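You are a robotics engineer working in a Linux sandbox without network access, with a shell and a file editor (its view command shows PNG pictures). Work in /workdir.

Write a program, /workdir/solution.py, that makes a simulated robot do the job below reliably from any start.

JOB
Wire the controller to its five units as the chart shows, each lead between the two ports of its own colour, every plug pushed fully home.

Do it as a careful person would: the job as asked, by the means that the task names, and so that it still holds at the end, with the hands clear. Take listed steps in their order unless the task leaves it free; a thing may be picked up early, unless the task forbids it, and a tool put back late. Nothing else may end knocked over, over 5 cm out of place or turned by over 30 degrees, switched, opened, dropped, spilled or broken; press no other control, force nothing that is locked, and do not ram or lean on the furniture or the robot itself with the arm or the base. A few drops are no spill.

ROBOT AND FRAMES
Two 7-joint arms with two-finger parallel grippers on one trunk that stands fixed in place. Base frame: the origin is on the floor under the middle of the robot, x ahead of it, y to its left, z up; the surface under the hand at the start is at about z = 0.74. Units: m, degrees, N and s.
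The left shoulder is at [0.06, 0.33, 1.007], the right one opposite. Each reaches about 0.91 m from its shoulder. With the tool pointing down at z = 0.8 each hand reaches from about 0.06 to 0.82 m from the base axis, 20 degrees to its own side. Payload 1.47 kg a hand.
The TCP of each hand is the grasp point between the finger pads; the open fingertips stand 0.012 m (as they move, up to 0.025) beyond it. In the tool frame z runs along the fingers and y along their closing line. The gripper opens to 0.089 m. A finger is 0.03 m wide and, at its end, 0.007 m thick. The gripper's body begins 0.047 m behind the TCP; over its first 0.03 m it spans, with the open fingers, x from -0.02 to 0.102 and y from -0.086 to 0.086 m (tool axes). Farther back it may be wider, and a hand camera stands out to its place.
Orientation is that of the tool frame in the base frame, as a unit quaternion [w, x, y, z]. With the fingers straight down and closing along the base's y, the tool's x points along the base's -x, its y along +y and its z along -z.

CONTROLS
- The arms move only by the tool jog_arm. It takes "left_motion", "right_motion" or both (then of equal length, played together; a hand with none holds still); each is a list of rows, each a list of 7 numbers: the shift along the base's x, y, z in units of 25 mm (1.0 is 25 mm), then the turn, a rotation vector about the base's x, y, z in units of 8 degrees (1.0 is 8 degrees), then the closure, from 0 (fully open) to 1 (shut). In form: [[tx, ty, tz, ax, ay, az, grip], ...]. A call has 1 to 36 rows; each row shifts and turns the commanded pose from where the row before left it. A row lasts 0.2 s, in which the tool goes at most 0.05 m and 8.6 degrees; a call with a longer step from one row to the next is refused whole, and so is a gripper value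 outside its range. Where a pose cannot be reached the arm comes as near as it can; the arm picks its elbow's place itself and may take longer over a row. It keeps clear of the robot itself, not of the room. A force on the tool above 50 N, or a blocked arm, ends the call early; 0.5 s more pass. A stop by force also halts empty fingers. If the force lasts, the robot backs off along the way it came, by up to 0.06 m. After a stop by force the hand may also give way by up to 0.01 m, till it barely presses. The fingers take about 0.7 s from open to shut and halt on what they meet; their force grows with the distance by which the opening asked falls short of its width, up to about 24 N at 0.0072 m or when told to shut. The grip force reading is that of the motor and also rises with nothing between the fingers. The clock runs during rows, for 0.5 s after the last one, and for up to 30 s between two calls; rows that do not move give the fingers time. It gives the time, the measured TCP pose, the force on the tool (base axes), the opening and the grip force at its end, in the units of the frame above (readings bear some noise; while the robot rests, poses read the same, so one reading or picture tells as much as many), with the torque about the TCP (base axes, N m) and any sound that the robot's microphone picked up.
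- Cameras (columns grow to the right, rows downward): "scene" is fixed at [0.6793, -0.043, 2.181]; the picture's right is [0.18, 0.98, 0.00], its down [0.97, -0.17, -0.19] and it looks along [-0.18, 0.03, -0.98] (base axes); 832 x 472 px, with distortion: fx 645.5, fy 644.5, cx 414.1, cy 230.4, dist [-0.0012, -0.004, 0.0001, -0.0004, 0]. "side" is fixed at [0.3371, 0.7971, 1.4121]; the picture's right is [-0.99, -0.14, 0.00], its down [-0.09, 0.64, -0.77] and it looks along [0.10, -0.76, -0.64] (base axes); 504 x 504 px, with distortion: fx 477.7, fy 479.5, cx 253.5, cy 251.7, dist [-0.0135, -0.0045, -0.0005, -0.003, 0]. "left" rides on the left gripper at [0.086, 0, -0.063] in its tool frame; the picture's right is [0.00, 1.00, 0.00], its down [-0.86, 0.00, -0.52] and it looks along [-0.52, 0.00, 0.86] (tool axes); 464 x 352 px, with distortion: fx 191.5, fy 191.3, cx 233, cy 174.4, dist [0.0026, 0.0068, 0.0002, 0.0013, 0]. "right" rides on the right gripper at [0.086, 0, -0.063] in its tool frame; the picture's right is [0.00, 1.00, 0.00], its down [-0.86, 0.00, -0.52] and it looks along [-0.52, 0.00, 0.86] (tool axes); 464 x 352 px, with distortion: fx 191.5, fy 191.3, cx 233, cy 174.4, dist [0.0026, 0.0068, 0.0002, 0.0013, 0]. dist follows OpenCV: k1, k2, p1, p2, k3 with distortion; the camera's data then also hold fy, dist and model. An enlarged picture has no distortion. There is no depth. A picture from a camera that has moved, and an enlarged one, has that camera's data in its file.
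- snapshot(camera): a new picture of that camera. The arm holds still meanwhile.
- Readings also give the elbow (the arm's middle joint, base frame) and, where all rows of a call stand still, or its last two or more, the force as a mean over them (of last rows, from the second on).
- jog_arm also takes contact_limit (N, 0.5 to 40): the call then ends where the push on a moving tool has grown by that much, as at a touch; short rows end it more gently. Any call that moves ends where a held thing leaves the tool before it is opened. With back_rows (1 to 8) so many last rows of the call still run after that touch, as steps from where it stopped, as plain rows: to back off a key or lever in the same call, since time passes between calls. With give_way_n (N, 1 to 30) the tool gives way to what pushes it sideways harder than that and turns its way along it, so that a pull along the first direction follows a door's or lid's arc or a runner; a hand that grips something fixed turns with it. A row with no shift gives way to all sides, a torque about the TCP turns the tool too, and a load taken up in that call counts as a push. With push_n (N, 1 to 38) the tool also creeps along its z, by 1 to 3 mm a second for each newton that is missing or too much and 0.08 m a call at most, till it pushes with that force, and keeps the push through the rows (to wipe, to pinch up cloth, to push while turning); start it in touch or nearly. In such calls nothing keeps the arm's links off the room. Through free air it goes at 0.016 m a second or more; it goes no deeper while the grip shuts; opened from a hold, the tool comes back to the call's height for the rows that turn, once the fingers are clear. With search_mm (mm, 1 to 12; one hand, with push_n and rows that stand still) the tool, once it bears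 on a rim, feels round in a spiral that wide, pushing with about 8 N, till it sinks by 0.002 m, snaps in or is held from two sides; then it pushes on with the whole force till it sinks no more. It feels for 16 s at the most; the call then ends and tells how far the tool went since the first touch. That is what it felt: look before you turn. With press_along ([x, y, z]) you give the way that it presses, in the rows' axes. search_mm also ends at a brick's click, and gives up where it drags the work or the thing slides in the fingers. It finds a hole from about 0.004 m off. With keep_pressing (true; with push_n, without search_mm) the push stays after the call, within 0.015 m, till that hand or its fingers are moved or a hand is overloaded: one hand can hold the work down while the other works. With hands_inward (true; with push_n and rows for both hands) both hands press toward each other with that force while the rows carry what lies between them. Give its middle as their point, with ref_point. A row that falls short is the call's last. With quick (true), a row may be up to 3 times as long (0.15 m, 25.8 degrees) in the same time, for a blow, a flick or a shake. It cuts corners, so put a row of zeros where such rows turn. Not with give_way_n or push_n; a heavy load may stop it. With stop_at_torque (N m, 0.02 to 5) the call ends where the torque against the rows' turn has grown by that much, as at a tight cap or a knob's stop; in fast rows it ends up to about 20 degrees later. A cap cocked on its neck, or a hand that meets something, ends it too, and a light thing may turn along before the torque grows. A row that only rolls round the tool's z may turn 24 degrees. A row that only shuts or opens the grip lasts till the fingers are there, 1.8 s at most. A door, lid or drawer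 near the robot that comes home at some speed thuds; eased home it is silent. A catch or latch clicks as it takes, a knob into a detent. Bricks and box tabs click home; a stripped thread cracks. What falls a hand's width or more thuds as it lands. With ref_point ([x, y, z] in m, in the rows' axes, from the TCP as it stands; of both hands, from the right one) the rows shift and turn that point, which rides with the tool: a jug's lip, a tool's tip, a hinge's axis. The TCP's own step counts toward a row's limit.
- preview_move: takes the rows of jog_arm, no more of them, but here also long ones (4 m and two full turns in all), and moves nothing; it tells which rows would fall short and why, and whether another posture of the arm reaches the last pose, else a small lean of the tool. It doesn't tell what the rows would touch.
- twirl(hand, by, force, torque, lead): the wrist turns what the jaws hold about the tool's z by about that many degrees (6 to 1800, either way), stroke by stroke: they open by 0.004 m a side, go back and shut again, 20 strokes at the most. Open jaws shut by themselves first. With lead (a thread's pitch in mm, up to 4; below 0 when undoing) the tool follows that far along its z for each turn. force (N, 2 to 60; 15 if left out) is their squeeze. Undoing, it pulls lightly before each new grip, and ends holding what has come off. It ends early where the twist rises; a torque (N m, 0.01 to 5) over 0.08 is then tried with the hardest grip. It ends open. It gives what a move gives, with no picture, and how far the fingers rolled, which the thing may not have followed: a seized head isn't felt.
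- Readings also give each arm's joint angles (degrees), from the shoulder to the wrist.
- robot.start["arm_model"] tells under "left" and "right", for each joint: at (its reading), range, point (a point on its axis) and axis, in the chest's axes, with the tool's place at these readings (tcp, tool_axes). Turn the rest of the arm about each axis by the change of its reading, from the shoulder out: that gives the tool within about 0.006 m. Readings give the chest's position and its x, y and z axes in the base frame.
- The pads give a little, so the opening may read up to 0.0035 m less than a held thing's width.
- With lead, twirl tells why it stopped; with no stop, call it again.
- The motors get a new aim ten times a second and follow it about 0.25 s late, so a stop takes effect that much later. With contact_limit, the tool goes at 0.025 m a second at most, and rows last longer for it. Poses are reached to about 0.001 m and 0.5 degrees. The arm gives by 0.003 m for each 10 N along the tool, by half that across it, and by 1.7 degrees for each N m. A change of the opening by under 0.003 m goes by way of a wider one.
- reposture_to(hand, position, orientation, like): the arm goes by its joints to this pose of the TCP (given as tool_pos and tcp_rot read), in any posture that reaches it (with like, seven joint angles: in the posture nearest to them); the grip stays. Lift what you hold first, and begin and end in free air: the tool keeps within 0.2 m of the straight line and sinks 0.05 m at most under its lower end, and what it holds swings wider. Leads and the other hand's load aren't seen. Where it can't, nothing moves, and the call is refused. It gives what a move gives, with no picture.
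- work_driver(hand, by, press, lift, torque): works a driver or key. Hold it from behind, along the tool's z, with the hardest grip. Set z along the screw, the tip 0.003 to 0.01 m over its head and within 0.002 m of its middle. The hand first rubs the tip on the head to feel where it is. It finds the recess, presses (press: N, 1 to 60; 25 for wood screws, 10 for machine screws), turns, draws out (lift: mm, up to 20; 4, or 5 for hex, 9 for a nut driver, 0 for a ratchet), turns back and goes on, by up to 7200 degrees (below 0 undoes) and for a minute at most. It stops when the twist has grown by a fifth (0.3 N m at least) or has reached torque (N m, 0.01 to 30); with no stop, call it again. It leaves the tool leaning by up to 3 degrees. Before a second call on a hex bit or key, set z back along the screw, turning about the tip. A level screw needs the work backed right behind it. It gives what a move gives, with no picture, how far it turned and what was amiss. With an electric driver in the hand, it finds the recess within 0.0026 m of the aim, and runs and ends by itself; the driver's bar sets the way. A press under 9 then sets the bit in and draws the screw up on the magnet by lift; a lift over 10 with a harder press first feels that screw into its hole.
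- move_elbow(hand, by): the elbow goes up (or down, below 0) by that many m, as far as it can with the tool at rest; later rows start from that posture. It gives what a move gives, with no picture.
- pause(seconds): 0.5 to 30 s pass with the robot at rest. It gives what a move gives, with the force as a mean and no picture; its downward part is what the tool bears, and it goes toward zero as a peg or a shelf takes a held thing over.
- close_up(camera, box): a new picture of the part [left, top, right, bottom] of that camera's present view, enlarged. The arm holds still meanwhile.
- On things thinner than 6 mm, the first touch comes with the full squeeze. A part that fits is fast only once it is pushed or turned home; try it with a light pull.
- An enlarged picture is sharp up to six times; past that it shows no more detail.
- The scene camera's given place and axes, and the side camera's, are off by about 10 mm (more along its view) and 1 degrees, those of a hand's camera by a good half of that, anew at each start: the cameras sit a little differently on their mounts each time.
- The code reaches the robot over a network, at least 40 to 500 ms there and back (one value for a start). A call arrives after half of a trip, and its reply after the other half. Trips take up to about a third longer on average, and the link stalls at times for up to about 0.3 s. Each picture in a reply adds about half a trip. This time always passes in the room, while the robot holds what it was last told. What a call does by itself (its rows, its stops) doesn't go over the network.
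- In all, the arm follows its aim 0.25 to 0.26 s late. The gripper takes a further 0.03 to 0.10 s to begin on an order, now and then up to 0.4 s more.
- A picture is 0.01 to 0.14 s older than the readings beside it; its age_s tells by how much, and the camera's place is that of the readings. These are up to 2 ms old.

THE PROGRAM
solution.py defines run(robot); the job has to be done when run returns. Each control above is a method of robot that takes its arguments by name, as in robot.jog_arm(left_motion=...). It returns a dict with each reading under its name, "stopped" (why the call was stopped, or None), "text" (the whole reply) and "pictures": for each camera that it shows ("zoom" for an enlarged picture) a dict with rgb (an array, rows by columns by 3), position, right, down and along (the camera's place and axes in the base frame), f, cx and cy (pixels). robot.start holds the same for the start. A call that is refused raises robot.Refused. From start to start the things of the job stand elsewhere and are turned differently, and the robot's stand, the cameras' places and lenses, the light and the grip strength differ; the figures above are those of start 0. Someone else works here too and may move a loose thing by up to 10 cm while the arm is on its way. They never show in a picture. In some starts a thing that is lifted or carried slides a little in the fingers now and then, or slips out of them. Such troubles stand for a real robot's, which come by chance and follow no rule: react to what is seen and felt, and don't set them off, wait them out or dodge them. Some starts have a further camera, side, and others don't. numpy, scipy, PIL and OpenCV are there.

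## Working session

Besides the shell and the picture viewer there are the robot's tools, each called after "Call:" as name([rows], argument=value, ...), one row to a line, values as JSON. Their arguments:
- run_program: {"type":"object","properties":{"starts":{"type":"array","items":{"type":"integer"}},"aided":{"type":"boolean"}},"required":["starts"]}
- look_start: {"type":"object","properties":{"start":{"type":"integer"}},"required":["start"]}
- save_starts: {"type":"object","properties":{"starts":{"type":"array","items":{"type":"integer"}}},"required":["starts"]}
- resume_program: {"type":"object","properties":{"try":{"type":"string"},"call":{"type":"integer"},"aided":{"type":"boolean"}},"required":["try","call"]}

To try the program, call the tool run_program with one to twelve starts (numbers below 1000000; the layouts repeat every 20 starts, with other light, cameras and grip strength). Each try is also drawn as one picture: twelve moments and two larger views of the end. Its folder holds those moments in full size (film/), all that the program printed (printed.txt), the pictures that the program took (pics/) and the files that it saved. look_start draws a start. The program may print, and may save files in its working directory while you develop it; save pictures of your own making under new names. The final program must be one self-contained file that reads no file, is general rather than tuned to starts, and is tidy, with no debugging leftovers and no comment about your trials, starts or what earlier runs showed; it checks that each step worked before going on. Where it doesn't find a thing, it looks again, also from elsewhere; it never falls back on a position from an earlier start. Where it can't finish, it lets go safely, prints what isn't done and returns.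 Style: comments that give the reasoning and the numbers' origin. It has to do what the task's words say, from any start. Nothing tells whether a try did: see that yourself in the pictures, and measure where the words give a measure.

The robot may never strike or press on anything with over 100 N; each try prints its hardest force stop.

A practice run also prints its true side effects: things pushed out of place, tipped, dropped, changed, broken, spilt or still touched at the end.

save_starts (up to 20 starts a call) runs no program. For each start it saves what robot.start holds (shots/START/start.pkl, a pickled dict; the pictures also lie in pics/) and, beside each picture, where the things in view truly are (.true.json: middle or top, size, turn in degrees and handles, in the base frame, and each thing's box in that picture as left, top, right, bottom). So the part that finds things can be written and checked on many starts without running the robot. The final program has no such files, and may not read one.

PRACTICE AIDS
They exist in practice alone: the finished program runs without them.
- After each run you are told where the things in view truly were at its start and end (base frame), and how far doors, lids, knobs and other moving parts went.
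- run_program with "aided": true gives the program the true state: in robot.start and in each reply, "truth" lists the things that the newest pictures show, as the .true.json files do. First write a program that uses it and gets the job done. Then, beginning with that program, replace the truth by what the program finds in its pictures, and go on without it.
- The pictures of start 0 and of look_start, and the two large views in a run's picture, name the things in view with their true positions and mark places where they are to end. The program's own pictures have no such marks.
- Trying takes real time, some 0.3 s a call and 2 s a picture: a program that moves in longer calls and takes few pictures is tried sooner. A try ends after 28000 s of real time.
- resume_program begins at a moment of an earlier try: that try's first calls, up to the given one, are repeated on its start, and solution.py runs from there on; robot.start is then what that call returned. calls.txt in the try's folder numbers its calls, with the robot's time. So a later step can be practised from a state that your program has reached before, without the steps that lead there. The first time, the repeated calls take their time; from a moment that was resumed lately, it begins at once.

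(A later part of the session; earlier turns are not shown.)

```bash
cd /workdir; cat src/p5_plan.py src/p6_job.py
```

```text
# ---------------------------------------------------------------------------- planning
#
# A lead is moved one plug at a time, like a walking person's feet. Two rules keep leads
# from hooking into each other: only a lead with nothing on top of it is moved, and a lead
# is wired only once no loose lead lies where its loop will come down.

SPAN_MOST = 0.30                 # farther apart, one plug drags the other along
SPAN_LEAST = 0.07                # nearer, the cable's bend throws a loose plug over
SPAN_REST = 0.104                # a lead left to itself lies as a U this wide
WORK_SIDE = 0.52                 # plugs are laid down this far from the middle at the most,
WORK_DEPTH = 0.27                # and this far in front: the bench ends at 0.65 and 0.335


def sketch(colour, plugs):
    """How a lead would lie between two plugs: a cubic curve of the cable's length."""
    t = np.linspace(0, 1, 40)[:, None]
    start, end = (plug.along(-BODY / 2 - BOOT) for plug in plugs)
    for handle in np.arange(0.05, 0.3, 0.01):
        first, second = (plug.along(-BODY / 2 - BOOT - handle) for plug in plugs)
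        cable = (1 - t) ** 3 * start + 3 * t * (1 - t) * ((1 - t) * first + t * second) + t ** 3 * end
        if np.linalg.norm(np.diff(cable, axis=0), axis=1).sum() > CABLE:
            break
    return Lead(colour, plugs, cable)


def crowding(rig, spots, colour, others):
    """A cost for laying a plug down at each spot; infinite where it has no room.

    Its body must lie on bare bench. The fingers need 23 mm beside its axis, and can
    reach over a lying cable but neither over a plug nor over a cable in the air."""
    stations = np.r_[-0.07, -0.05, np.linspace(-0.028, BODY / 2 + KINDS[colour].tip, 8)]
    points = spots[:, None] + stations[:, None] * ahead(rig.heading)
    cost = np.zeros(len(spots))
    for other in others:
        gap, nearest = other.clearance(points)
        tall = ~other.is_cable[nearest] | (other.line[nearest, 2] > LEAD_Z + 0.006)
        spare = gap - np.where(tall, 0.020, 0.011)
        cost += np.where(spare[:, 2:].min(1) < 0, np.inf, ramp(spare[:, 2:].min(1), 0.018, 0))
        # The stiff cable would tip the plug if it had to climb right behind it.
        cost += (ramp(gap[:, :2], 0.012, 0.004) * np.where(tall[:, :2], 0.8, 0.2)).max(1)
    return cost


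def gap_between(first, second):
    return (second.clearance(first.line)[0] - first.radius).min()


def plan_leads(rig, leads):
    """The cheapest sequence of (colour, the two plugs' goals) that wires everything.

    Leads in the way are laid aside first. The cost counts plugs carried, roughly."""
    colours = [colour for colour in leads if not leads[colour].wired]
    final = {colour: sketch(colour, [seated(port) for port in rig.pair(colour)]) for colour in colours}
    asides = [sketch('red', [Plug(rig.point(left + side * SPAN_REST / 2, depth, LEAD_Z), rig.heading)
                             for side in (1, -1)])
              for left in np.arange(-WORK_SIDE + SPAN_REST / 2, WORK_SIDE - SPAN_REST / 2, 0.03)
              for depth in (0.10, 0.19, WORK_DEPTH)]
    spots = np.array([plug.centre for lead in asides for plug in lead.plugs])
    overlap = functools.cache(lambda first, second: gap_between(first, second) < 0.012)
    crowded = functools.cache(lambda lead: crowding(rig, spots, 'red', [lead]).reshape(-1, 2).sum(1))
    middle = functools.cache(lambda lead: np.mean([rig.left(plug.centre) for plug in lead.plugs]))

    def effort(colour, lying, target):
        ends = sorted((middle(lying[colour]), middle(target)))
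        passed = sum(ends[0] < middle(lead) < ends[1] for other, lead in lying.items()
                     if other != colour and not lead.wired)
        return 1 + max(1, (ends[1] - ends[0]) / 0.1) + passed

    def options(colour, lying):
        """The lead's ports if the way is clear, else the best place aside of each sort."""
        others = {other: lead for other, lead in lying.items() if other != colour}
        loose = [other for other, lead in others.items() if not lead.wired]
        buried = sum(overlap(final[colour], others[other]) for other in loose)
        yield effort(colour, lying, final[colour]) + 12 * buried, final[colour]
        if any(plug.port for plug in lying[colour].plugs):
            return
        best = {}
        for aside, cost in zip(asides, sum(crowded(lead) for lead in others.values())):
            sort = tuple((overlap(aside, final[other]), overlap(aside, others[other])) for other in loose)
            overhang = ramp(rig.depth(aside.plugs[0].centre), 0.14, WORK_DEPTH)
            cost += effort(colour, lying, aside) + 2 * overhang + sum(on for _, on in sort)
            if cost < best.get(sort, (np.inf,))[0]:
                best[sort] = cost, aside
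        yield from best.values()

    covered = frozenset((colour, upper) for colour in colours for upper in leads[colour].covers)
    ticket = itertools.count()
    queue, visited = [(0, next(ticket), 0, leads, covered, [])], set()
    while True:
        _, _, spent, lying, covered, steps = heapq.heappop(queue)
        todo = [colour for colour in colours if not lying[colour].wired]
        if not todo:
            return steps
        state = (*lying.values(), covered)
        if state in visited:
            continue
        visited.add(state)
        for colour in todo:
            # Rules are broken only where nothing else helps, as when leads lie on each other.
            pinned = 15 * sum(lower == colour for lower, _ in covered)
            for cost, target in options(colour, lying):
                after = {**lying, colour: target}
                pairs = {pair for pair in covered if colour not in pair}
                if not target.wired:
                    pairs |= {(other, colour) for other in todo
                              if other != colour and overlap(target, lying[other])}
                total = spent + cost + pinned
                to_come = sum(1 + max(1, abs(middle(after[other]) - middle(final[other])) / 0.1)
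                              for other in todo if not after[other].wired)
                heapq.heappush(queue, (total + 1.2 * to_come, next(ticket), total, after,
                                       frozenset(pairs), steps + [(colour, target.plugs)]))


def left_first(lead, rig):
    """The plugs in the order that leaves the cable without a curl once both point ahead."""
    angles = np.unwrap(np.arctan2(*lead.tangents().T[::-1]))
    first, second = (wrap(plug.heading - rig.heading) for plug in lead.plugs)
    turn = math.degrees(angles[-8] - angles[7]) - (second - first)
    return lead.plugs if turn > 0 else lead.plugs[::-1]


def arrived(plug, goal):
    if goal.port or plug.port:
        return plug.port is goal.port
    return np.linalg.norm((plug.centre - goal.centre)[:2]) < 0.022


def outdated(task, planned, leads):
    """Whether a lead has got to its goals, or another one no longer lies as it did."""
    colour, goals = task
    if planned.keys() != leads.keys():
        return True
    shifts = [min(np.linalg.norm(plug.centre - old.centre) for old in planned[other].plugs)
              for other in leads if other != colour for plug in leads[other].plugs]
    return (max(shifts, default=0) > 0.04
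            or all(any(arrived(plug, goal) for plug in leads[colour].plugs) for goal in goals))


def plan_step(rig, hands, leads, colour, goals, reluctance):
    """The first of the fewest moves that bring both plugs to their goals: (hand, plug, to).

    reluctance(hand, plug) is an added cost for taking that plug with that hand now."""
    plugs = left_first(leads[colour], rig)
    if any(plug.port and plug.port is not goal.port for plug, goal in zip(plugs, goals)):
        plugs = plugs[::-1]
    others = [lead for lead in leads.values() if lead.colour != colour]
    places, costs = [*plugs, *goals], [np.inf, np.inf, 0.0, 0.0]
    for left in np.arange(-WORK_SIDE, WORK_SIDE + 0.001, 0.0125):
        for depths in (np.arange(0.08, 0.175, 0.01), np.arange(0.18, WORK_DEPTH + 0.001, 0.01)):
            spots = rig.point(left, depths, LEAD_Z)
            cost = crowding(rig, spots, colour, others) + 4 * abs(depths - 0.13)
            if np.isfinite(cost.min()):
                places.append(Plug(spots[cost.argmin()], rig.heading))
                costs.append(cost.min())
    centres = np.array([place.centre for place in places])
    apart = np.linalg.norm(centres[:, None, :2] - centres[:, :2], axis=-1)
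    lefts = rig.left(centres)
    # strain[a, b]: the cost of having the left plug at a and the right one at b.
    strain = (ramp(apart, SPAN_MOST - 0.04, SPAN_MOST) * 0.3 + ramp(apart, SPAN_REST, SPAN_LEAST) * 0.3
              + np.where(apart > SPAN_MOST, 3 + 30 * (apart - SPAN_MOST), 0)
              + np.where(lefts[:, None] - lefts < SPAN_LEAST, 8, 0))
    strain[apart > CABLE] = strain[apart < 0.04] = np.inf
    # carry[h, a, b]: the cost of hand h taking a plug from a to b.
    carry = np.full((len(hands), *apart.shape), np.inf)
    for cost, hand in zip(carry, hands):
        able = np.array([hand.reaches(centre) for centre in centres])
        across = np.maximum(-hand.sign * centres[:, 1], 0)
        cost[np.ix_(able, able)] = (1 + np.array(costs) + apart + across + across[:, None])[np.ix_(able, able)]
        cost[[bool(place.port) for place in places]] = np.inf
        for k, plug in enumerate(plugs):
            cost[k] += reluctance(hand, plug)
    either = carry.min(0)
    barred = [np.where(np.arange(len(places)) == 3 - k, np.inf, either) for k in (0, 1)]
    remaining = np.full(apart.shape, np.inf)
    remaining[np.ix_(*[[2 + k] + [k] * int(arrived(plugs[k], goals[k])) for k in (0, 1)])] = 0
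    for _ in range(10):
        then = remaining + strain
        remaining = np.minimum(remaining, np.minimum((barred[0][:, :, None] + then[None]).min(1),
                                                     (barred[1][None] + then[:, None]).min(2)))
    then = remaining + strain
    first = np.array([barred[0][0] + then[:, 1], barred[1][1] + then[0]])
    if not np.isfinite(first.min()):
        return None
    k, to = np.unravel_index(first.argmin(), first.shape)
    hand, target = hands[carry[:, k, to].argmin()], places[to]
    if not target.port:
        # Stretched, the cable turns its plugs outward; laid down so, a plug stays put.
        outward = (1 - 2 * k) * 25 * ramp(apart[to, 1 - k], 0.15, SPAN_MOST)
        target = Plug(target.centre, hand.nearest_heading(target.centre, rig.heading + outward))
    return hand, plugs[k], target


# ---------------------------------------------------------------------------- the job

FINGER_REACH = 0.0254            # shut on a plug, the fingertips stand this far below the TCP
GRIP_Z = TABLE + FINGER_REACH + 0.0047   # so the tips just pass over a cable beside the plug
GRIP_BACK = 0.003                # behind the body's middle: the fingers end 6 mm off the face
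CARRY_Z = TABLE + 0.115          # takes a held plug 0.04 m over those already plugged in
LOOK_Z = TABLE + 0.13            # from here the camera sees a plug beneath the fingertips
SPARE = 0.012                    # how much wider than a plug the fingers open
MOVES_MOST = 60                  # the job takes about 20 moves of a plug
PUSH = 17                        # a plug snaps in at 13 N; at 22 N it slides in the fingers


@dataclass
class Hold:
    """A plug in a hand: its middle and its own axes, both in the tool frame."""
    colour: str
    centre: np.ndarray
    axes: np.ndarray

    def tool_pose(self, plug):
        axes = plug.axes @ self.axes.T
        return plug.centre - axes @ self.centre, axes

    def lean(self):
        """By how much the plug's nose is raised, and its left side, if the hand is upright."""
        return np.degrees(np.arcsin(-self.axes[2, :2]))


class Job:
    def __init__(self, robot):
        readings = dict(robot.start)
        self.hands = [Hand(robot, side, readings) for side in ('left', 'right')]
        self.rig = Rig()
        self.filled = set()      # ports that hold their plug
        self.loose = set()       # those of them whose plug would not go home
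        self.moves = 0
        self.failures = []       # (hand, place) of each plug whose move went wrong
        self.lookouts = []       # (hand, pose, colours) of the latest look over the bench

    def other(self, hand):
        return self.hands[hand is self.hands[0]]

    def park(self):
        for hand in sorted(self.hands, key=lambda hand: hand.position[2]):
            hand.park()

    def unwired(self):
        return [colour for colour in KINDS if len(self.filled.intersection(self.rig.pair(colour))) < 2]

    # ------------------------------------------------------------------------ looking

    def lookout(self, hand, left, depth=0.17):
        """The pose from which the camera, 0.45 m up, sees the bench past the fingers."""
        axes = tool_axes(self.rig.heading, -22)
        return self.rig.point(left, depth, TABLE + 0.45) - axes @ hand.mount[0], axes

    def nearest_view(self, point):
        return min((colours for _, _, colours in self.lookouts),
                   key=lambda colours: abs(self.rig.left(colours.view.position) - self.rig.left(point)))

    def look_over(self, shift, depth, least):
        """The leads whose two plugs show in three views from above."""
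        rig = self.rig
        self.park()
        near, far = sorted(self.hands, key=lambda hand: -hand.sign * rig.origin[1])
        self.lookouts = []
        for hand, left in ((far, shift + far.sign * 0.3), (near, shift + near.sign * 0.3), (near, shift)):
            pose = self.lookout(hand, left, depth)
            if hand.miss(*pose)[0] > 0.012:
                hand.move(*pose)     # a pose that falls a little short serves as well
            view = hand.look(rig.point(left, depth + np.array([-0.18, 0.28])), margin=2)
            self.lookouts.append((hand, (hand.position, hand.axes), read_colours(view, rig)))
        leads = {}
        for colour in KINDS:
            plugs = self.choose_plugs(colour, least)
            if len(plugs) == 2:
                leads[colour] = trace_lead(self.nearest_view((plugs[0].centre + plugs[1].centre) / 2),
                                           colour, plugs)
        return leads

    def choose_plugs(self, colour, least):
        """The two plugs of a colour: those in ports, then the best seen loose ones."""
        plugs = [seated(port) for port in self.rig.pair(colour) if port in self.filled]
        if len(plugs) == 2:
            return plugs
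        found = []
        for _, _, colours in self.lookouts:
            # Seen at a slant, a plug in a port seems to lie on the bench further off.
            ghosts = [colours.view.meet(colours.view.project(plug.centre), LEAD_Z) for plug in plugs]
            for score, plug in find_plugs(colours, colour, self.rig):
                if score > least and all(np.linalg.norm(plug.centre - ghost) > 0.025 for ghost in ghosts):
                    slant = abs(self.rig.left(plug.centre) - self.rig.left(colours.view.position))
                    found.append((score - slant, plug))
        for _, plug in sorted(found, key=lambda item: -item[0]):
            if all(np.linalg.norm(plug.centre - other.centre) > 0.015 for other in plugs):
                plugs.append(plug)
        return plugs[:2]

    def find_leads(self):
        """Looks again from elsewhere while a lead is missing, then also for half hidden plugs.
        A lead that stays hidden may well show once the others have been moved."""
        for shift, depth, least in ((0.0, 0.17, CLEAR_PLUG), (0.06, 0.10, CLEAR_PLUG),
                                    (-0.06, 0.21, FAINT_PLUG), (0.0, 0.14, FAINT_PLUG)):
            leads = self.look_over(shift, depth, least)
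            if len(leads) == len(KINDS):
                break
        return leads

    def find_covers(self, leads):
        """Notes which lead lies on which, from an enlarged picture of each place where two meet."""
        for hand, pose, colours in self.lookouts[::-1]:
            # A cable in the air shifts from view to view, so both are traced in this one.
            traced = functools.cache(lambda lead: trace_lead(colours, lead.colour, lead.plugs))
            for pair in itertools.combinations(leads.values(), 2):
                if any(lead.wired for lead in pair) or gap_between(*pair) > 0.02:
                    continue
                seen = [traced(lead) for lead in pair]
                for stretches in contacts(*seen):
                    points = seen[0].line[stretches[0]]
                    if self.nearest_view(points.mean(0)) is colours:
                        hand.travel(*pose)
                        k = lower_one(colours.enlarged(hand.look(points, margin=12)), seen, stretches)
                        if k is not None:
                            pair[k].covers.add(pair[1 - k].colour)

    def examine(self, hand, hold, slack):
        """Sees how the plug sits in the fingers, where it may have slid or never lain flat.

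        It is expected within slack along its axis. A free fit is true to about 0.5 mm and
        half a degree, so it is believed only where it is clearly the better one."""
        centre, axes = hand.position + hand.axes @ hold.centre, hand.axes @ hold.axes
        box = [[along, 0, up] for along in (-0.034, 0.034) for up in (-0.012, 0.012)]
        view = hand.look(centre + np.array(box) @ axes.T)
        expected = fit_plug(view, hold.colour, centre, axes, [slack, 0.0005, 0.0002, 1, 0.4, 0.3])
        free = fit_plug(view, hold.colour, centre, axes, [0.005, 0.001, 0.004, 12, 12, 2])
        score, centre, axes = free if free[0] > 1.15 * expected[0] else expected
        if score < FITTING_PLUG:
            raise Trouble(f'the {hold.colour} plug does not sit between the fingers')
        hold.centre, hold.axes = (centre - hand.position) @ hand.axes, hand.axes.T @ axes

    def gap(self, hand, port):
        """How far the plug in a port stands out of it; None if there is none in it."""
        home, tip = seated(port), KINDS[port.colour].tip
        for back, left in ((0.01, 0.0), (0.03, hand.sign * 0.03)):
            hand.travel(at_height(home.along(-back) + left * leftward(port.heading), LOOK_Z),
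                        tool_axes(port.heading))
            view = hand.look(home.along([BODY / 2, -BODY / 2 - BOOT - tip]), margin=12)
            score, centre, _ = max((fit_plug(view, port.colour, home.along(-out), home.axes,
                                             [0.003, 0.0005, 0.0003, 2, 2, 2])
                                    for out in np.arange(0, tip, 0.008)), key=lambda fit: fit[0])
            if score > FITTING_PLUG:
                return (home.centre - centre) @ ahead(port.heading)
        return None

    # ------------------------------------------------------------------------ handling

    def take(self, hand, colour, plug):
        """Looks at a loose plug from close by, since it may have been moved, and grips it."""
        self.other(hand).park()
        hand.closure = 0.3
        hand.travel(at_height(plug.centre, LOOK_Z), tool_axes(hand.nearest_heading(plug.centre, plug.heading)))
        around = np.array([-0.045, 0.045])
        colours = read_colours(hand.look(level_grid(plug.centre, around, around)), self.rig)
        score, plug = match_plug(colours, colour, plug.centre, 0.015)
        if score < FAINT_PLUG:
            raise Trouble(f'the {colour} plug is no longer where it was')
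        return self.grip(hand, colour, plug)

    def grip(self, hand, colour, plug):
        """Grips a plug's body from above. Where the wrist cannot line up, the fingers turn it."""
        kind = KINDS[colour]
        plug, askew = Plug(plug.centre, hand.nearest_heading(plug.centre, plug.heading)), plug.heading
        askew = math.radians(abs(wrap(plug.heading - askew)))
        hold = Hold(colour, np.array([-GRIP_BACK, 0, GRIP_Z - TABLE - kind.height / 2]), tool_axes())
        position, axes = hold.tool_pose(plug)
        hand.open_to(kind.width + SPARE + BODY * math.sin(askew))
        for height, step in ((0.022, GENTLE), (0.0, CREEP)):
            if not hand.move(position + height * UP, axes, step, contact_limit=6):
                raise Trouble(f'the hand could not get down to the {colour} plug')
        hand.settle(position, axes)
        hand.open_to(0.0)
        hand.latched = False
        if not hand.holds:
            raise Trouble(f'the fingers missed the {colour} plug')
        hold.centre[2] += hand.position[2] - position[2]
        if kind.width - hand.width < 0.0012:     # else it lies on its side, as carry() will find
            self.examine(hand, hold, 0.002)
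            roll = math.radians(abs(hold.lean()[1]))
            width = (kind.width - 2 * CORNER) * math.cos(roll) + (kind.height - 2 * CORNER) * math.sin(roll)
            if hand.width > width + 2 * CORNER + 0.001:
                raise Trouble(f'something is pinched together with the {colour} plug')
        return hold

    def carry(self, hand, position, axes):
        """Up, over and down to a tool pose."""
        hand.travel(at_height(hand.position, CARRY_Z), hand.axes, GENTLE)
        hand.travel(at_height(position, CARRY_Z), axes, GENTLE)
        hand.travel(position, axes, GENTLE)
        if not hand.holds:
            raise Trouble('a plug slipped out of the fingers')

    def release(self, hand):
        if hand.closure > 0.95:
            hand.open_to(max(hand.width, 0.013) + SPARE)
        hand.move(at_height(hand.position, max(LOOK_Z, hand.position[2])), step=GENTLE)

    def lay_down(self, hand, hold, target):
        kind, axes = KINDS[hold.colour], tool_axes(hand.nearest_heading(target.centre, target.heading))
        position = at_height(target.centre, TABLE + kind.height / 2) - axes @ hold.centre
        self.carry(hand, position + 0.012 * UP, axes)
        # A plug held on its side is let go 5 mm up, so that its cable can turn it back.
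        if kind.width - hand.width < 0.0012:
            hand.move(position + 0.001 * UP, axes, CREEP, contact_limit=4)
        else:
            hand.move(position + (0.005 + (kind.width - kind.height) / 2) * UP, axes, CREEP, contact_limit=4)
        self.release(hand)

    def push(self, hand, hold, port):
        """Pushes a held plug along its port's axis and tells whether it went home."""
        way, home = ahead(port.heading), hold.tool_pose(seated(port))[0]
        # The first push may end on the catch's resistance; the second one meets the bottom.
        for _ in range(2):
            # The arm gives by some 9 mm before it pushes hard enough.
            rows = hand.rows_to(hand.position + ((home - hand.position) @ way + 0.012) * way, hand.axes, 0.002)
            hand.jog(rows, contact_limit=PUSH)
            if not hand.holds:
                raise Trouble(f'the {hold.colour} plug slipped out of the fingers')
            if (home - hand.position) @ way > KINDS[hold.colour].tip - 0.002:
                return False     # it has met the rim
        return hand.latched or (home - hand.position) @ way < 0.001

    def plug_in(self, hand, hold, port):
        kind, way, home = KINDS[hold.colour], ahead(port.heading), seated(port)
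        if kind.width - hand.width > 0.0012:
            raise Trouble(f'the {hold.colour} plug lay on its side')
        before = Plug(home.along(-kind.tip - 0.012), port.heading)
        self.carry(hand, *hold.tool_pose(before))
        for attempt in range(3):
            self.examine(hand, hold, 0.0003)
            # The hand leans so that the plug is level. Beyond these bounds it would touch the box.
            pitch, roll = hold.lean()
            if not (-16 < pitch < 8 and abs(roll) < 28 and hold.centre[0] < 0.0005):
                raise Trouble(f'the {hold.colour} plug sits too badly in the fingers')
            position, axes = hold.tool_pose(before)
            hand.move(position + 0.007 * way, axes, CREEP)
            hand.settle(position + 0.007 * way, axes)
            if attempt:
                hand.move(position + 0.016 * way, axes, 0.001, contact_limit=3)
                hand.jog(hand.rest(10), push_n=14, search_mm=4, press_along=way.tolist())
            if self.push(hand, hold, port):
                self.release(hand)
                return
            # Straight back first, in case the tip is in the hole.
            hand.move(hand.position + ((position - hand.position) @ way) * way, step=CREEP)
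        raise Trouble(f'the {hold.colour} plug does not go into its port')

    def secure(self, hand, port):
        """Notes whether a port holds its plug, and pushes one home that stands out."""
        self.other(hand).park()
        for _ in range(3):
            gap = self.gap(hand, port)
            if gap is None:
                self.filled.discard(port)
                return
            self.filled.add(port)
            if gap < 0.0008:     # the fit is true to 0.3 mm
                self.loose.discard(port)
                return
            self.loose.add(port)
            try:
                self.push(hand, self.grip(hand, port.colour, Plug(seated(port).along(-gap), port.heading)), port)
            except Trouble as trouble:
                print(trouble)
            self.release(hand)

    def move_plug(self, hand, colour, plug, target):
        """One step of the plan. Tells whether it went as planned; the hand ends empty."""
        hold, done = None, True
        try:
            hold = self.take(hand, colour, plug)
            if target.port:
                self.plug_in(hand, hold, target.port)
            else:
                self.lay_down(hand, hold, target)
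        except Trouble as trouble:
            print(trouble)
            done = False
            self.failures.append((hand, plug.centre))
            if hold and hand.holds:
                with contextlib.suppress(Trouble):
                    self.lay_down(hand, hold, plug)
            self.release(hand)
        if hold and target.port:
            self.secure(hand, target.port)
        return done

    # ------------------------------------------------------------------------ the whole

    def reluctance(self, hand, plug):
        """Dislike of a grip that the wrist cannot line up, or that has failed before."""
        askew = abs(wrap(hand.nearest_heading(plug.centre, plug.heading) - plug.heading))
        failed = sum(h is hand and np.linalg.norm(plug.centre - place) < 0.02 for h, place in self.failures)
        return askew / 20 + 10 * (askew > 35) + 2 * failed

    def wire_all(self):
        """Moves one plug after each look over the bench, till every port is filled."""
        task, planned = None, None
        while self.unwired() and self.moves < MOVES_MOST:
            self.moves += 1
            leads = self.find_leads()
            tasks = [task]
            if task is None or outdated(task, planned, leads):
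                self.find_covers(leads)
                tasks, planned = plan_leads(self.rig, leads), leads
            steps = ((task, plan_step(self.rig, self.hands, leads, *task, self.reluctance)) for task in tasks)
            task, step = next(((task, step) for task, step in steps if step), (None, None))
            if step is None and planned is leads:
                raise Trouble('no lead that is left can be seen and reached')
            if step is None or not self.move_plug(step[0], task[0], *step[1:]):
                task = None

    def work(self):
        self.park()
        self.rig.survey(self.hands)
        for hand in self.hands:
            hand.home = self.lookout(hand, hand.sign * 0.3)
        for _ in range(3):
            self.wire_all()
            # Work on later leads may have tugged at earlier ones, so all are looked at again.
            for port in sorted(self.rig.ports, key=lambda port: port.centre[1]):
                self.secure(self.hands[int(port.centre[1] < 0)], port)
            if not self.unwired():
                break


def run(robot):
    job = Job(robot)
    try:
        job.work()
    except (Trouble, robot.Refused) as trouble:
        print(f'Giving up: {trouble}.')
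        for hand in job.hands:
            job.release(hand)
    job.park()
    left = [colour for colour in KINDS
            if colour in job.unwired() or job.loose.intersection(job.rig.pair(colour))]
    print(f'Not done: the leads in {", ".join(left)}.' if left else 'All five leads are plugged in.')
```

```bash
cd /workdir; cat src/p3_ports.py src/p4_leads.py
```

```text
# ---------------------------------------------------------------------------- the ports

@dataclass(eq=False)
class Port:
    colour: str
    centre: np.ndarray
    heading: float               # the way a plug goes in
    sightings: list = field(default_factory=list)   # (view, its four corners in that view)

    def spot(self, across, up=0.0):
        """Points on the port's face."""
        across, up = np.asarray(across, float), np.asarray(up, float)
        return self.centre + across[..., None] * leftward(self.heading) + up[..., None] * UP

    def corners(self):
        return self.spot(np.array([-1, 1, 1, -1]) * FIELD_W / 2,
                         np.array([-1, -1, 1, 1]) * FIELD_H / 2)


def find_fields(view, colour, centres, heading):
    """Ports of one colour among a grid of possible centres, as (score, port), best first.

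    A port shows its colour 3 mm inside each edge of its field and white 3 mm outside.
    The score is the worst of eight such comparisons; 1 is the contrast expected."""
    expected = np.array(KINDS[colour].contrast, np.float32)
    origin = Port(colour, np.zeros(3), heading)
    score = np.full(centres.shape[:2], np.inf)
    for a, b, along in itertools.product((-1, 1), (-1, 1), (False, True)):
        edge = (a * FIELD_W / 2, b * 0.007) if along else (a * 0.011, b * FIELD_H / 2)
        step = origin.spot(a * 0.003 * along, b * 0.003 * (not along))
        middle = centres + origin.spot(*edge)
        change = view.sample(view.log, middle - step) - view.sample(view.log, middle + step)
        amount = change @ expected / (expected @ expected)
        astray = np.linalg.norm(change - amount[..., None] * expected, axis=-1)
        match = np.minimum(amount, 2.4 - amount) - 1.5 * astray / np.linalg.norm(expected)
        score = np.minimum(score, np.nan_to_num(match, nan=-1))
    peaks = (score == ndimage.maximum_filter(score, 15)) & (score > 0.35)
    found = [(s, Port(colour, c, heading)) for s, c in zip(score[peaks], centres[peaks])]
    return sorted(found, key=lambda item: -item[0])


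def port_grid(origin, heading, depths, acrosses):
    return (at_height(origin, PORT_Z) + depths[:, None, None] * ahead(heading)
            + acrosses[None, :, None] * leftward(heading))


def find_controller(view):
    """The controller's ports: fields of different colours side by side, left one first.

    Grey is too faint to be sought over the whole bench, so it is left out here."""
    grid = port_grid(view.position, 0, np.arange(0.15, 0.45, 0.002), np.arange(-0.35, 0.35, 0.002))
    ports = [port for colour in KINDS if colour != 'grey'
             for _, port in find_fields(view, colour, grid, 0)[:3]]
    for row in itertools.combinations(sorted(ports, key=lambda port: -port.centre[1]), 4):
        steps = -np.diff([port.centre for port in row], axis=0)
        if (len({port.colour for port in row}) == 4 and np.all(abs(steps[:, 0]) < 0.015)
                and np.all(abs(steps[:, 1] - PORT_PITCH) < 0.008)):
            for port in row:
                port.heading = heading_of(steps.sum(0)) - 90
            return list(row)
    return None


def fit_edges(view, colour, corners, reach):
    """Moves the four sides of a field's outline onto the edges within reach (pixels)."""
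    expected = np.array(KINDS[colour].contrast, np.float32)
    offsets = np.arange(-reach - 1.5, reach + 1.6, 0.25)
    lines = []
    for start, end in zip(corners, np.roll(corners, -1, 0)):
        normal = np.array([end[1] - start[1], start[0] - end[0]]) / np.linalg.norm(end - start)
        normal *= np.sign(normal @ (start - corners.mean(0)))
        stations = start + np.linspace(0.15, 0.85, 15)[:, None] * (end - start)
        profiles = sample(view.log, stations[:, None] + offsets[:, None] * normal)
        if np.isnan(profiles).any():
            return None
        # Going outward the picture turns white; the edge is where it does so fastest.
        rise = ndimage.gaussian_filter1d(np.exp(profiles) @ -expected, 4, order=1, mode='nearest')
        weight = np.maximum(rise - 0.5 * rise.max(1, keepdims=True), 0) + 1e-9
        points = stations + (weight @ offsets / weight.sum(1))[:, None] * normal
        vx, vy, x, y = cv2.fitLine(points.astype(np.float32), cv2.DIST_L1, 0, 0.01, 0.01).ravel()
        lines.append(np.array([vy, -vx, vx * y - vy * x], float))
        if np.median(abs(points @ lines[-1][:2] + lines[-1][2])) > 0.5:
            return None
    meets = np.array([np.cross(lines[k - 1], lines[k]) for k in range(4)])
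    return meets[:, :2] / meets[:, 2:]


def sight(view, port):
    """Finds a roughly known port in a view and notes the corners of its field."""
    near = np.arange(-0.022, 0.0221, 0.001)
    found = find_fields(view, port.colour, port_grid(port.centre, port.heading, near, near),
                        port.heading)
    if not found:
        return False
    corners = view.project(found[0][1].corners())
    pixels_per_mm = np.linalg.norm(corners[1] - corners[2]) / FIELD_H / 1000
    for reach in (2.5 * pixels_per_mm, 2.5):
        corners = fit_edges(view, port.colour, corners, reach)
        if corners is None:
            return False
    port.sightings.append((view, corners))
    return True


def adjust(ports, hands):
    """Fits the ports' places, and the mounts of these hands' cameras, to all sightings.

    The arms' readings are true to 0.1 mm, so views from differently turned hands agree
    only with the right mounts. Returns the typical error that is left, in pixels."""
    ports = [port for port in ports if port.sightings]
    views = {view for port in ports for view, _ in port.sightings}

    def errors(values):
        mounts, places = np.split(values, [6 * len(hands)])
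        for hand, mount in zip(hands, mounts.reshape(-1, 6)):
            hand.mount_error = mount.copy()
            for view in views:
                if view.side == hand.side:
                    view.correct(mount)
        misses = [mounts * 10]   # a weak pull toward the given mounts
        for port, (x, y, heading) in zip(ports, places.reshape(-1, 3)):
            port.centre, port.heading = np.array([x, y, PORT_Z]), math.degrees(heading)
            misses += [(view.project(port.corners()) - seen).ravel() for view, seen in port.sightings]
        return np.concatenate(misses)

    guess = [hand.mount_error for hand in hands]
    guess += [[*port.centre[:2], math.radians(port.heading)] for port in ports]
    values = np.concatenate(guess)
    for loss in ('linear', 'soft_l1'):
        values = least_squares(errors, values, loss=loss, f_scale=0.4, x_scale=1e-3).x
    return float(np.median(abs(errors(values))))


# Views of the controller that calibrate a camera, each as the camera's distance, heading
# and elevation and the tool's pitch and roll. The turns are large because a shift of the
# camera on its mount shows only when the hand turns. Headings are those of the left hand,
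# whose wrist turns far to the left and little to the right; the right one mirrors them.
CALIBRATION_VIEWS = [(0.24, 0, 55, 2, 0), (0.25, -22, 45, 15, 12), (0.27, 0, 33, 28, 0),
                     (0.21, 0, 48, 34, -12), (0.24, 38, 45, 15, 0), (0.24, 15, 52, 6, -18)]


class Rig:
    """The row of boxes: where it stands and where its ten ports are."""

    def __init__(self):
        self.origin, self.heading = None, 0.0    # middle of the controller's face
        self.ports = []

    def point(self, left, depth, z=TABLE):
        """The place so far to the left of the controller's middle and so far in front of it."""
        left, depth = np.asarray(left, float)[..., None], np.asarray(depth, float)[..., None]
        return at_height(self.origin, z) + left * leftward(self.heading) - depth * ahead(self.heading)

    def left(self, points):
        return (points - self.origin) @ leftward(self.heading)

    def depth(self, points):
        return (self.origin - points) @ ahead(self.heading)

    def pair(self, colour):
        """The ports of one colour, left one first."""
        return sorted((port for port in self.ports if port.colour == colour),
                      key=lambda port: -self.left(port.centre))

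    def controller_ports(self):
        return [port for port in self.ports if abs(self.left(port.centre)) < 2.6 * PORT_PITCH]

    def align(self, row):
        """The controller's ports lie on one face, and their line gives its heading best."""
        centres = np.array([port.centre for port in row])
        slope = np.polyfit(centres[:, 1], centres[:, 0], 1)[0]
        self.origin, self.heading = centres.mean(0), -math.degrees(math.atan(slope))
        for port in row:
            port.heading = self.heading

    def locate(self, hand):
        for y, pitch in ((0.0, 20), (0.12, 20), (-0.12, 20), (0.0, 12), (0.0, 28)):
            hand.move(np.array([0.42, y, 0.98]), tool_axes(0, pitch))
            strip = [[x, y + side, PORT_Z] for x in (0.58, 0.70) for side in (-0.24, 0.24)]
            self.ports = find_controller(hand.look(strip)) or []
            if self.ports:
                return self.align(self.ports)
        raise Trouble('the controller was not found')

    def calibrate(self, hand):
        row = self.controller_ports()
        for further in (0.0, 0.03, -0.02):
            for distance, heading, elevation, pitch, roll in CALIBRATION_VIEWS:
                hand.face(self.origin, distance + further, self.heading + hand.sign * heading,
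                          elevation, pitch, hand.sign * roll)
                view = hand.look([port.corners() for port in row], margin=12)
                for port in row:
                    sight(view, port)
            views = {view for port in row for view, _ in port.sightings if view.side == hand.side}
            if len(views) >= 5 and adjust(row, [hand]) < 0.4:
                return self.align(row)
        raise Trouble(f'the {hand.side} camera could not be calibrated')

    def discover(self, hand, elevation):
        """Looks along the faces on this hand's side and adds the ports that are new."""
        for left in hand.sign * np.array([0.14, 0.34]):
            hand.face(self.point(left, 0, PORT_Z), 0.27, self.heading, elevation, 60 - elevation)
            view = hand.look(self.point(left + np.array([-0.15, 0.15]), 0, PORT_Z))
            grid = port_grid(self.point(left, 0), self.heading,
                             np.arange(-0.03, 0.03, 0.001), np.arange(-0.16, 0.16, 0.001))
            found = [item for colour in KINDS for item in find_fields(view, colour, grid, self.heading)]
            for _, port in sorted(found, key=lambda item: -item[0]):
                apart = all(np.linalg.norm(port.centre - known.centre) > 0.03 for known in self.ports)
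                if apart and len(self.pair(port.colour)) < 2 and sight(view, port):
                    self.ports.append(port)

    def inspect(self, hand, port):
        """Measures a port from close by, with the hand turned as it will be for plugging in."""
        for distance, elevation in ((0.20, 50), (0.22, 44), (0.24, 55)):
            hand.face(port.centre, distance, self.heading, elevation, 0)
            if sight(hand.look(port.corners(), margin=10), port):
                return
        raise Trouble(f'a {port.colour} port could not be measured')

    def survey(self, hands):
        for elevation in (42, 34, 50):
            for hand in hands:
                if self.origin is None:
                    self.locate(hand)
                if not hand.mount_error.any():
                    self.calibrate(hand)
                self.discover(hand, elevation)
                for port in sorted(self.ports, key=lambda port: -hand.sign * port.centre[1]):
                    if len(port.sightings) == 1:
                        self.inspect(hand, port)
                hand.park()
            if len(self.ports) == 2 * len(KINDS):
                break
        else:
            raise Trouble(f'only {len(self.ports)} ports were found')
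        adjust(self.ports, hands)
        self.align(self.controller_ports())


# ---------------------------------------------------------------------------- the leads

LEAD_Z = TABLE + 0.006           # between the middle of a lying cable and that of a plug
CABLE = 0.41                     # from boot to boot
CABLE_WIDTH = 0.004
CLEAR_PLUG, FAINT_PLUG = 1.1, 0.8   # least scores from match_plug


def ramp(values, zero, one):
    return np.clip((values - zero) / (one - zero), 0, 1)


def disc(radius):
    return cv2.getStructuringElement(cv2.MORPH_ELLIPSE, (2 * round(radius) + 1,) * 2)


class Colours:
    """How much each pixel of a view looks like each lead, a boot or the bench (0 to 1)."""

    def __init__(self, view, bench):
        """bench: the log RGB of the bare bench in this view, which stands for the light."""
        self.view, self.bench = view, bench
        log = cv2.GaussianBlur(view.log, (0, 0), 0.7) - bench
        chroma = log[..., [0, 2]] - log[..., 1:2]
        brightness = log.mean(-1)
        millimetre = view.f * 0.001 / (view.position[2] - TABLE)
        tint = np.linalg.norm(chroma, axis=-1)
        self.score = {'boot': ramp(brightness, -0.55, -1.0) * ramp(tint, 0.6, 0.4),
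                      'bench': ramp(brightness, -0.9, -0.6) * ramp(tint, 0.13, 0.07)}
        amounts = {}
        for colour, kind in KINDS.items():
            x, y = np.array(kind.chroma) / math.hypot(*kind.chroma)
            amounts[colour] = chroma @ np.float32([x, y])
            astray = abs(chroma @ np.float32([-y, x]))
            # A gleam or a blurred thin cable keeps about half of the full colour.
            self.score[colour] = ramp(amounts[colour] - astray, 0.17, 0.45)
            if colour == 'grey':
                self.score[colour] = ramp(amounts[colour] - 0.5 * astray, 0.03, 0.11)
        # Grey is only a faint blue. It must be neither a blue thing's fringe, nor black,
        # nor the floor, which is as wide as it likes while a plug is 17 mm at the most.
        blue = cv2.dilate(ramp(amounts['blue'], 0.27, 0.38), disc(2))
        window = np.ones((round(15 * millimetre) * 2 + 1,) * 2, np.uint8)
        narrow = [cv2.morphologyEx(image, cv2.MORPH_TOPHAT, window)
                  for image in (amounts['grey'], brightness)]
        self.score['grey'] *= ((1 - blue) * ramp(brightness, -0.8, -0.5)
                               * np.maximum(ramp(narrow[0], 0.04, 0.10), ramp(narrow[1], 0.2, 0.4)))

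    def at(self, colour, points, unseen=0.0):
        return np.nan_to_num(self.view.sample(self.score[colour], points), nan=unseen)

    def enlarged(self, view):
        """The colours of a close-up from the same place, which has an exposure of its own."""
        pixels = view.lattice()
        change = sample(view.log, pixels) - self.view.sample(self.view.log, view.meet(pixels, TABLE))
        return Colours(view, self.bench + np.nanmedian(change, 0))


def read_colours(view, rig):
    """Takes the light from the bench itself, of which the leads hide only a small part."""
    pixels = view.lattice()
    points = view.meet(pixels, TABLE)
    bare = (abs(rig.depth(points) - 0.17) < 0.15) & (abs(rig.left(points)) < 0.6)
    values = sample(view.log, pixels[bare] if bare.sum() > 50 else pixels)
    return Colours(view, np.median(values, 0))


@dataclass(eq=False)
class Plug:
    centre: np.ndarray           # of its body
    heading: float
    port: Port = None            # the port that it sits in

    @property
    def axes(self):
        return np.array([ahead(self.heading), leftward(self.heading), UP]).T

    def along(self, distance):
        return self.centre + np.asarray(distance, float)[..., None] * ahead(self.heading)


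def seated(port):
    """The plug that would sit home in a port, on a rim that stands 0.7 mm off the face."""
    return Plug(port.centre - (BODY / 2 + 0.0007) * ahead(port.heading), port.heading, port)


def level_grid(centre, xs, ys):
    return centre + np.stack(np.broadcast_arrays(xs[:, None], ys[None, :], 0.0), -1)


def match_plug(colours, colour, near, reach):
    """The best fitting plug within reach of a point, as (score, plug).

    Seen from any side, a body's outline is even about its middle. So the picture is laid
    onto the level of that middle and compared, at every heading, with a body that has a
    boot behind it and bench around it. A plug in plain sight scores about 1.7."""
    kind = KINDS[colour]
    size = round(reach * 1000) + 36
    steps = np.arange(-size, size + 1) / 1000
    grid = level_grid(at_height(near, TABLE + kind.height / 2), steps, steps)
    images = [np.float32(colours.at(name, grid)) for name in (colour, 'boot', 'bench')]
    # The metal tip cannot be told from a grey body, so there it counts as a part of it.
    front = BODY / 2 + (kind.tip if colour == 'grey' else 0)
    offsets = level_grid(0, *[np.arange(-36, 37) / 1000] * 2)
    headings, fits = np.arange(0, 360, 5), []
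    for heading in headings:
        a, b = offsets @ ahead(heading), abs(offsets @ leftward(heading))
        outside = np.maximum(np.maximum(a - front, -BODY / 2 - a), b - kind.width / 2)
        body = ramp(outside, 0.001, -0.003)
        rim = ramp(abs(outside - 0.005), 0.004, 0.001)
        boot = ramp(np.hypot(a + BODY / 2 + 0.004, b), 0.005, 0.002)
        shapes = (body / body.sum() - rim / rim.sum(), 0.5 * boot / boot.sum(), 0.4 * rim / rim.sum())
        fits.append(sum(cv2.matchTemplate(image, np.float32(shape), cv2.TM_CCORR)
                        for image, shape in zip(images, shapes)))
    fits = np.array(fits)
    k, i, j = np.unravel_index(fits.argmax(), fits.shape)
    # The mean of all fits that are nearly as good is finer than the grid.
    turns, xs, ys = np.meshgrid(wrap(headings - headings[k]), steps[36:-36], steps[36:-36],
                                indexing='ij')
    weight = np.maximum(fits - fits.max() + 0.06, 0) * (abs(turns) < 30)
    weight *= np.hypot(xs - steps[36 + i], ys - steps[36 + j]) < 0.008
    turn, x, y = (np.average(values, weights=weight) for values in (turns, xs, ys))
    return float(fits.max()), Plug(grid[size, size] + [x, y, 0], wrap(headings[k] + turn))


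def find_plugs(colours, colour, rig):
    """All that looks like a loose plug of one colour in a view, as (score, plug)."""
    grid = rig.point(np.arange(-0.66, 0.66, 0.002)[:, None], np.arange(-0.2, 0.35, 0.002), LEAD_Z)
    paint = colours.at(colour, grid)
    beside_rig = abs(rig.left(grid)) > max(abs(rig.left(port.centre)) for port in rig.ports) + 0.05
    paint *= (rig.depth(grid) > 0.003) | beside_rig
    # Only a body fills most of a 14 mm disc; a cable fills half of it at the most.
    filled = cv2.filter2D(paint, -1, disc(3) / disc(3).sum())
    blobs, count = ndimage.label(filled > 0.68)
    spots = [grid[blobs == k + 1] for k in range(count)]
    spots = sorted((spot for spot in spots if len(spot) < 500), key=len)[-5:]
    return [match_plug(colours, colour, spot.mean(0), 0.016) for spot in spots]


def trace_lead(colours, colour, plugs):
    """The smooth line of a cable's length from one plug's boot to the other's that keeps
    best to its colour. The best few hundred lines are grown together, step by step."""
    first, second = plugs
    step = 0.008
    turns = np.radians([0, 3, -3, 7, -7, 12, -12, 19, -19, 28, -28])
    start, goal = (plug.along(-BODY / 2 - BOOT) for plug in (first, second))
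    view = colours.view
    score = cv2.GaussianBlur(colours.score[colour], (0, 0), 1.0)
    points, angles = start[None], np.radians([first.heading + 180])
    costs, history, best = np.zeros(1), [], (np.inf, None, None)
    for count in range(1, round(1.12 * CABLE / step)):
        parents = np.repeat(np.arange(len(points)), len(turns))
        turn = np.tile(turns, len(points))
        angles = angles[parents] + turn
        strides = step * np.stack([np.cos(angles), np.sin(angles), 0 * angles], -1)
        points = points[parents] + strides
        # From a port the cable comes down to the bench within about 0.13 m.
        points[:, 2] = LEAD_Z + max(
            (plug.centre[2] - LEAD_Z) * (1 + math.cos(math.pi * min(max(run, 0) / 0.13, 1))) / 2
            for plug, run in ((first, count * step), (second, CABLE - count * step)))
        seen = np.nan_to_num(view.sample(score, np.array([points, points - strides / 2])), nan=0.4)
        costs = costs[parents] + 1 - seen.mean(0) + 1.2 * turn ** 2
        gaps = np.linalg.norm((points - goal)[:, :2], axis=1)
        ranks = costs + 300 * np.maximum(gaps - (1.1 * CABLE - count * step), 0)
        order = np.argsort(ranks)
        cells = np.round(np.c_[points[order, :2] / 0.003, angles[order] / 0.15])
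        keep = order[np.sort(np.unique(cells, axis=0, return_index=True)[1])[:400]]
        points, angles, costs = points[keep], angles[keep], costs[keep]
        history.append((points, parents[keep]))
        totals = (costs + 400 * gaps[keep] + 40 * abs(count * step - CABLE)
                  + 3 * (1 - np.cos(angles - math.radians(second.heading))))
        if totals.min() < best[0]:
            best = totals.min(), count, totals.argmin()
    line, index = [], best[2]
    for points, parents in history[best[1] - 1::-1]:
        line.append(points[index])
        index = parents[index]
    return Lead(colour, plugs, np.array([start, *line[:0:-1], goal]))


def resample(line, spacing=0.002):
    run = np.r_[0, np.cumsum(np.linalg.norm(np.diff(line, axis=0), axis=1))]
    stations = np.linspace(0, run[-1], round(run[-1] / spacing) + 2)
    return np.stack([np.interp(stations, run, column) for column in line.T], -1)


class Lead:
    """Two plugs and a cable, as one line of points from tip to tip with a radius each."""

    def __init__(self, colour, plugs, cable):
        self.colour, self.plugs = colour, plugs
        kind = KINDS[colour]
        stations = np.arange(-BODY / 2 - BOOT, BODY / 2 + kind.tip, 0.002)
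        radii = np.where(abs(stations) <= BODY / 2, kind.width / 2, 0.004)
        cable = resample(cable)
        self.line = np.vstack([plugs[0].along(stations)[::-1], cable, plugs[1].along(stations)])
        self.radius = np.r_[radii[::-1], np.full(len(cable), CABLE_WIDTH / 2), radii]
        self.is_cable = self.radius == CABLE_WIDTH / 2
        self.covers = set()      # colours of the leads that lie on this one

    @property
    def wired(self):
        return all(plug.port for plug in self.plugs)

    def clearance(self, points):
        """Level distance of each point from this lead's surface, and the nearest station."""
        distance, station = cKDTree(self.line[:, :2]).query(points[..., :2])
        return distance - self.radius[station], station

    def tangents(self):
        tangents = np.gradient(ndimage.gaussian_filter1d(self.line[:, :2], 2, axis=0), axis=0)
        return tangents / np.linalg.norm(tangents, axis=1, keepdims=True)


def contacts(first, second):
    """The stretches where two leads cross or touch, as pairs of arrays of stations."""
    gap, nearest = second.clearance(first.line)
    stretches, count = ndimage.label(gap - first.radius < 0.003)
    found = [np.flatnonzero(stretches == k + 1) for k in range(count)]
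    return [(own, np.arange(nearest[own].min(), nearest[own].max() + 1)) for own in found]


def least_width(colours, lead, stations):
    """How much of a cable's width shows where it shows least, round about these stations."""
    stations = np.arange(max(stations[0] - 5, 0), min(stations[-1] + 6, len(lead.line)))
    # The boot is black, and its end is known only to some millimetres.
    stations = stations[ndimage.binary_erosion(lead.is_cable, iterations=2)[stations]]
    if not len(stations):
        return np.inf
    normals = lead.tangents()[stations] @ np.array([[0, 1, 0], [-1, 0, 0]])
    offsets = np.arange(-0.007, 0.007, 0.00025)
    points = lead.line[stations, None] + offsets[:, None] * normals[:, None]
    return colours.at(lead.colour, points, unseen=1).sum(1).min() * 0.00025 / CABLE_WIDTH


def lower_one(colours, leads, stretches):
    """Which of two leads in contact lies beneath (0 or 1), or None if they only touch."""
    widths = [least_width(colours, *pair) for pair in zip(leads, stretches)]
    if min(widths) < 0.45:
        return int(np.argmin(widths))
    for k in (0, 1):
        # A cable that shows in full where it passes a plug lies on that plug.
        gap, nearest = leads[k].clearance(leads[1 - k].line[stretches[1 - k]])
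        if np.any((gap < 0.001) & ~leads[k].is_cable[nearest]):
            return k
    return None


# ---------------------------------------------------------------------------- a plug from close by

CORNER = 0.003                   # radius of a body's long edges
BOOT_RADII = 0.0044, 0.0029      # at the body and at the cable
FITTING_PLUG = 0.28              # fit_plug scores 0.4 or more on a plug, 0.1 on an empty port


def outline(colour):
    """The edges that show from above and behind, as short strokes in the plug's own axes
    (ahead, left, up), and which of the strokes border on the black boot."""
    def arc(along, radius, start, end, left=0.0, up=0.0):
        angles = np.radians(np.linspace(start, end, 6))
        return np.c_[np.full(6, along), left + radius * np.cos(angles), up + radius * np.sin(angles)]

    kind, end = KINDS[colour], BODY / 2 - 0.0003
    left, up = kind.width / 2 - CORNER, kind.height / 2 - CORNER
    lines = [[arc(-BODY / 2, BOOT_RADII[0], 90, 0), arc(-BODY / 2 - BOOT, BOOT_RADII[1], 0, -35)],
             [arc(-BODY / 2 - BOOT, CABLE_WIDTH / 2, 0, 90)],
             [[-end, 0, up + CORNER], arc(-end, CORNER, 90, 0, left, up), arc(-end, CORNER, 0, -70, left, -up)],
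             [[end, 0, up + CORNER], arc(end, CORNER, 90, 0, left, up), [-end / 2, left + CORNER, up]]]
    if colour == 'grey':
        # Its flat tip, 12 mm wide, would otherwise be taken for the end of the body.
        lines.append([[BODY / 2 + kind.tip, 0, 0.0008], [BODY / 2 + kind.tip, 0.006, 0.0008]])
    strokes, black = [], []
    for k, line in enumerate(lines):
        line = resample(np.vstack(line), 0.0012)
        half = np.stack([line[:-1], line[1:]], 1)
        strokes += [half, half[:, ::-1] * [1, -1, 1]]
        black += [k < 2] * 2 * len(half)
    return np.concatenate(strokes), np.array(black)


def fit_plug(view, colour, centre, axes, spread):
    """The pose whose outline lies best on a picture's edges, as (score, centre, axes).

    spread: by how much it may differ from the given pose, in three shifts and three turns
    along the plug's own axes. Each round scatters poses round the best ones so far and
    judges them in a sharper picture."""
    strokes, black = outline(colour)
    millimetre = view.f * 0.001 / np.linalg.norm(centre - view.position)
    image = np.exp(view.log - np.nanmean(view.sample(view.log, centre + strokes[:, 0] @ axes.T)))
    random = np.random.default_rng(0)
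    mean, scatter = np.zeros(6), np.eye(6)
    for count in range(14):
        reach = millimetre * max(min(400 * max(spread[:3]), 2.5) * 0.75 ** count, 0.25)
        blurred = cv2.GaussianBlur(image, (0, 0), max(0.6 * reach, 1.0))
        tries = random.multivariate_normal(mean, scatter, 480)
        shifts, turns = np.hsplit(tries * spread, 2)
        turned = np.einsum('nij,skj->nski', Rotation.from_rotvec(turns, degrees=True).as_matrix(), strokes)
        ends = view.project(centre + (turned + shifts[:, None, None]) @ axes.T)
        across = (ends[:, :, 1] - ends[:, :, 0])[..., ::-1] * [1, -1]
        across *= reach / np.linalg.norm(across, axis=-1, keepdims=True)
        inner, outer = (cv2.remap(blurred, np.float32(ends.mean(2) + side * across), None, cv2.INTER_LINEAR,
                                  borderMode=cv2.BORDER_REPLICATE) for side in (1, -1))
        contrast = np.where(black, (outer - inner).sum(-1) / math.sqrt(3),
                            np.linalg.norm(outer - inner, axis=-1))
        # No single strong edge may outvote the others, and the given pose wins a tie.
        scores = (contrast / (abs(contrast) + 0.6)).mean(1) - 0.002 * (tries ** 2).sum(1)
        best = tries[np.argsort(-scores)[:40]]
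        mean, scatter = best.mean(0), 0.9 * np.cov(best.T) + 0.3 * scatter
    shift, turn = np.split(mean * spread, 2)
    return scores.max(), centre + axes @ shift, axes @ Rotation.from_rotvec(turn, degrees=True).as_matrix()
```

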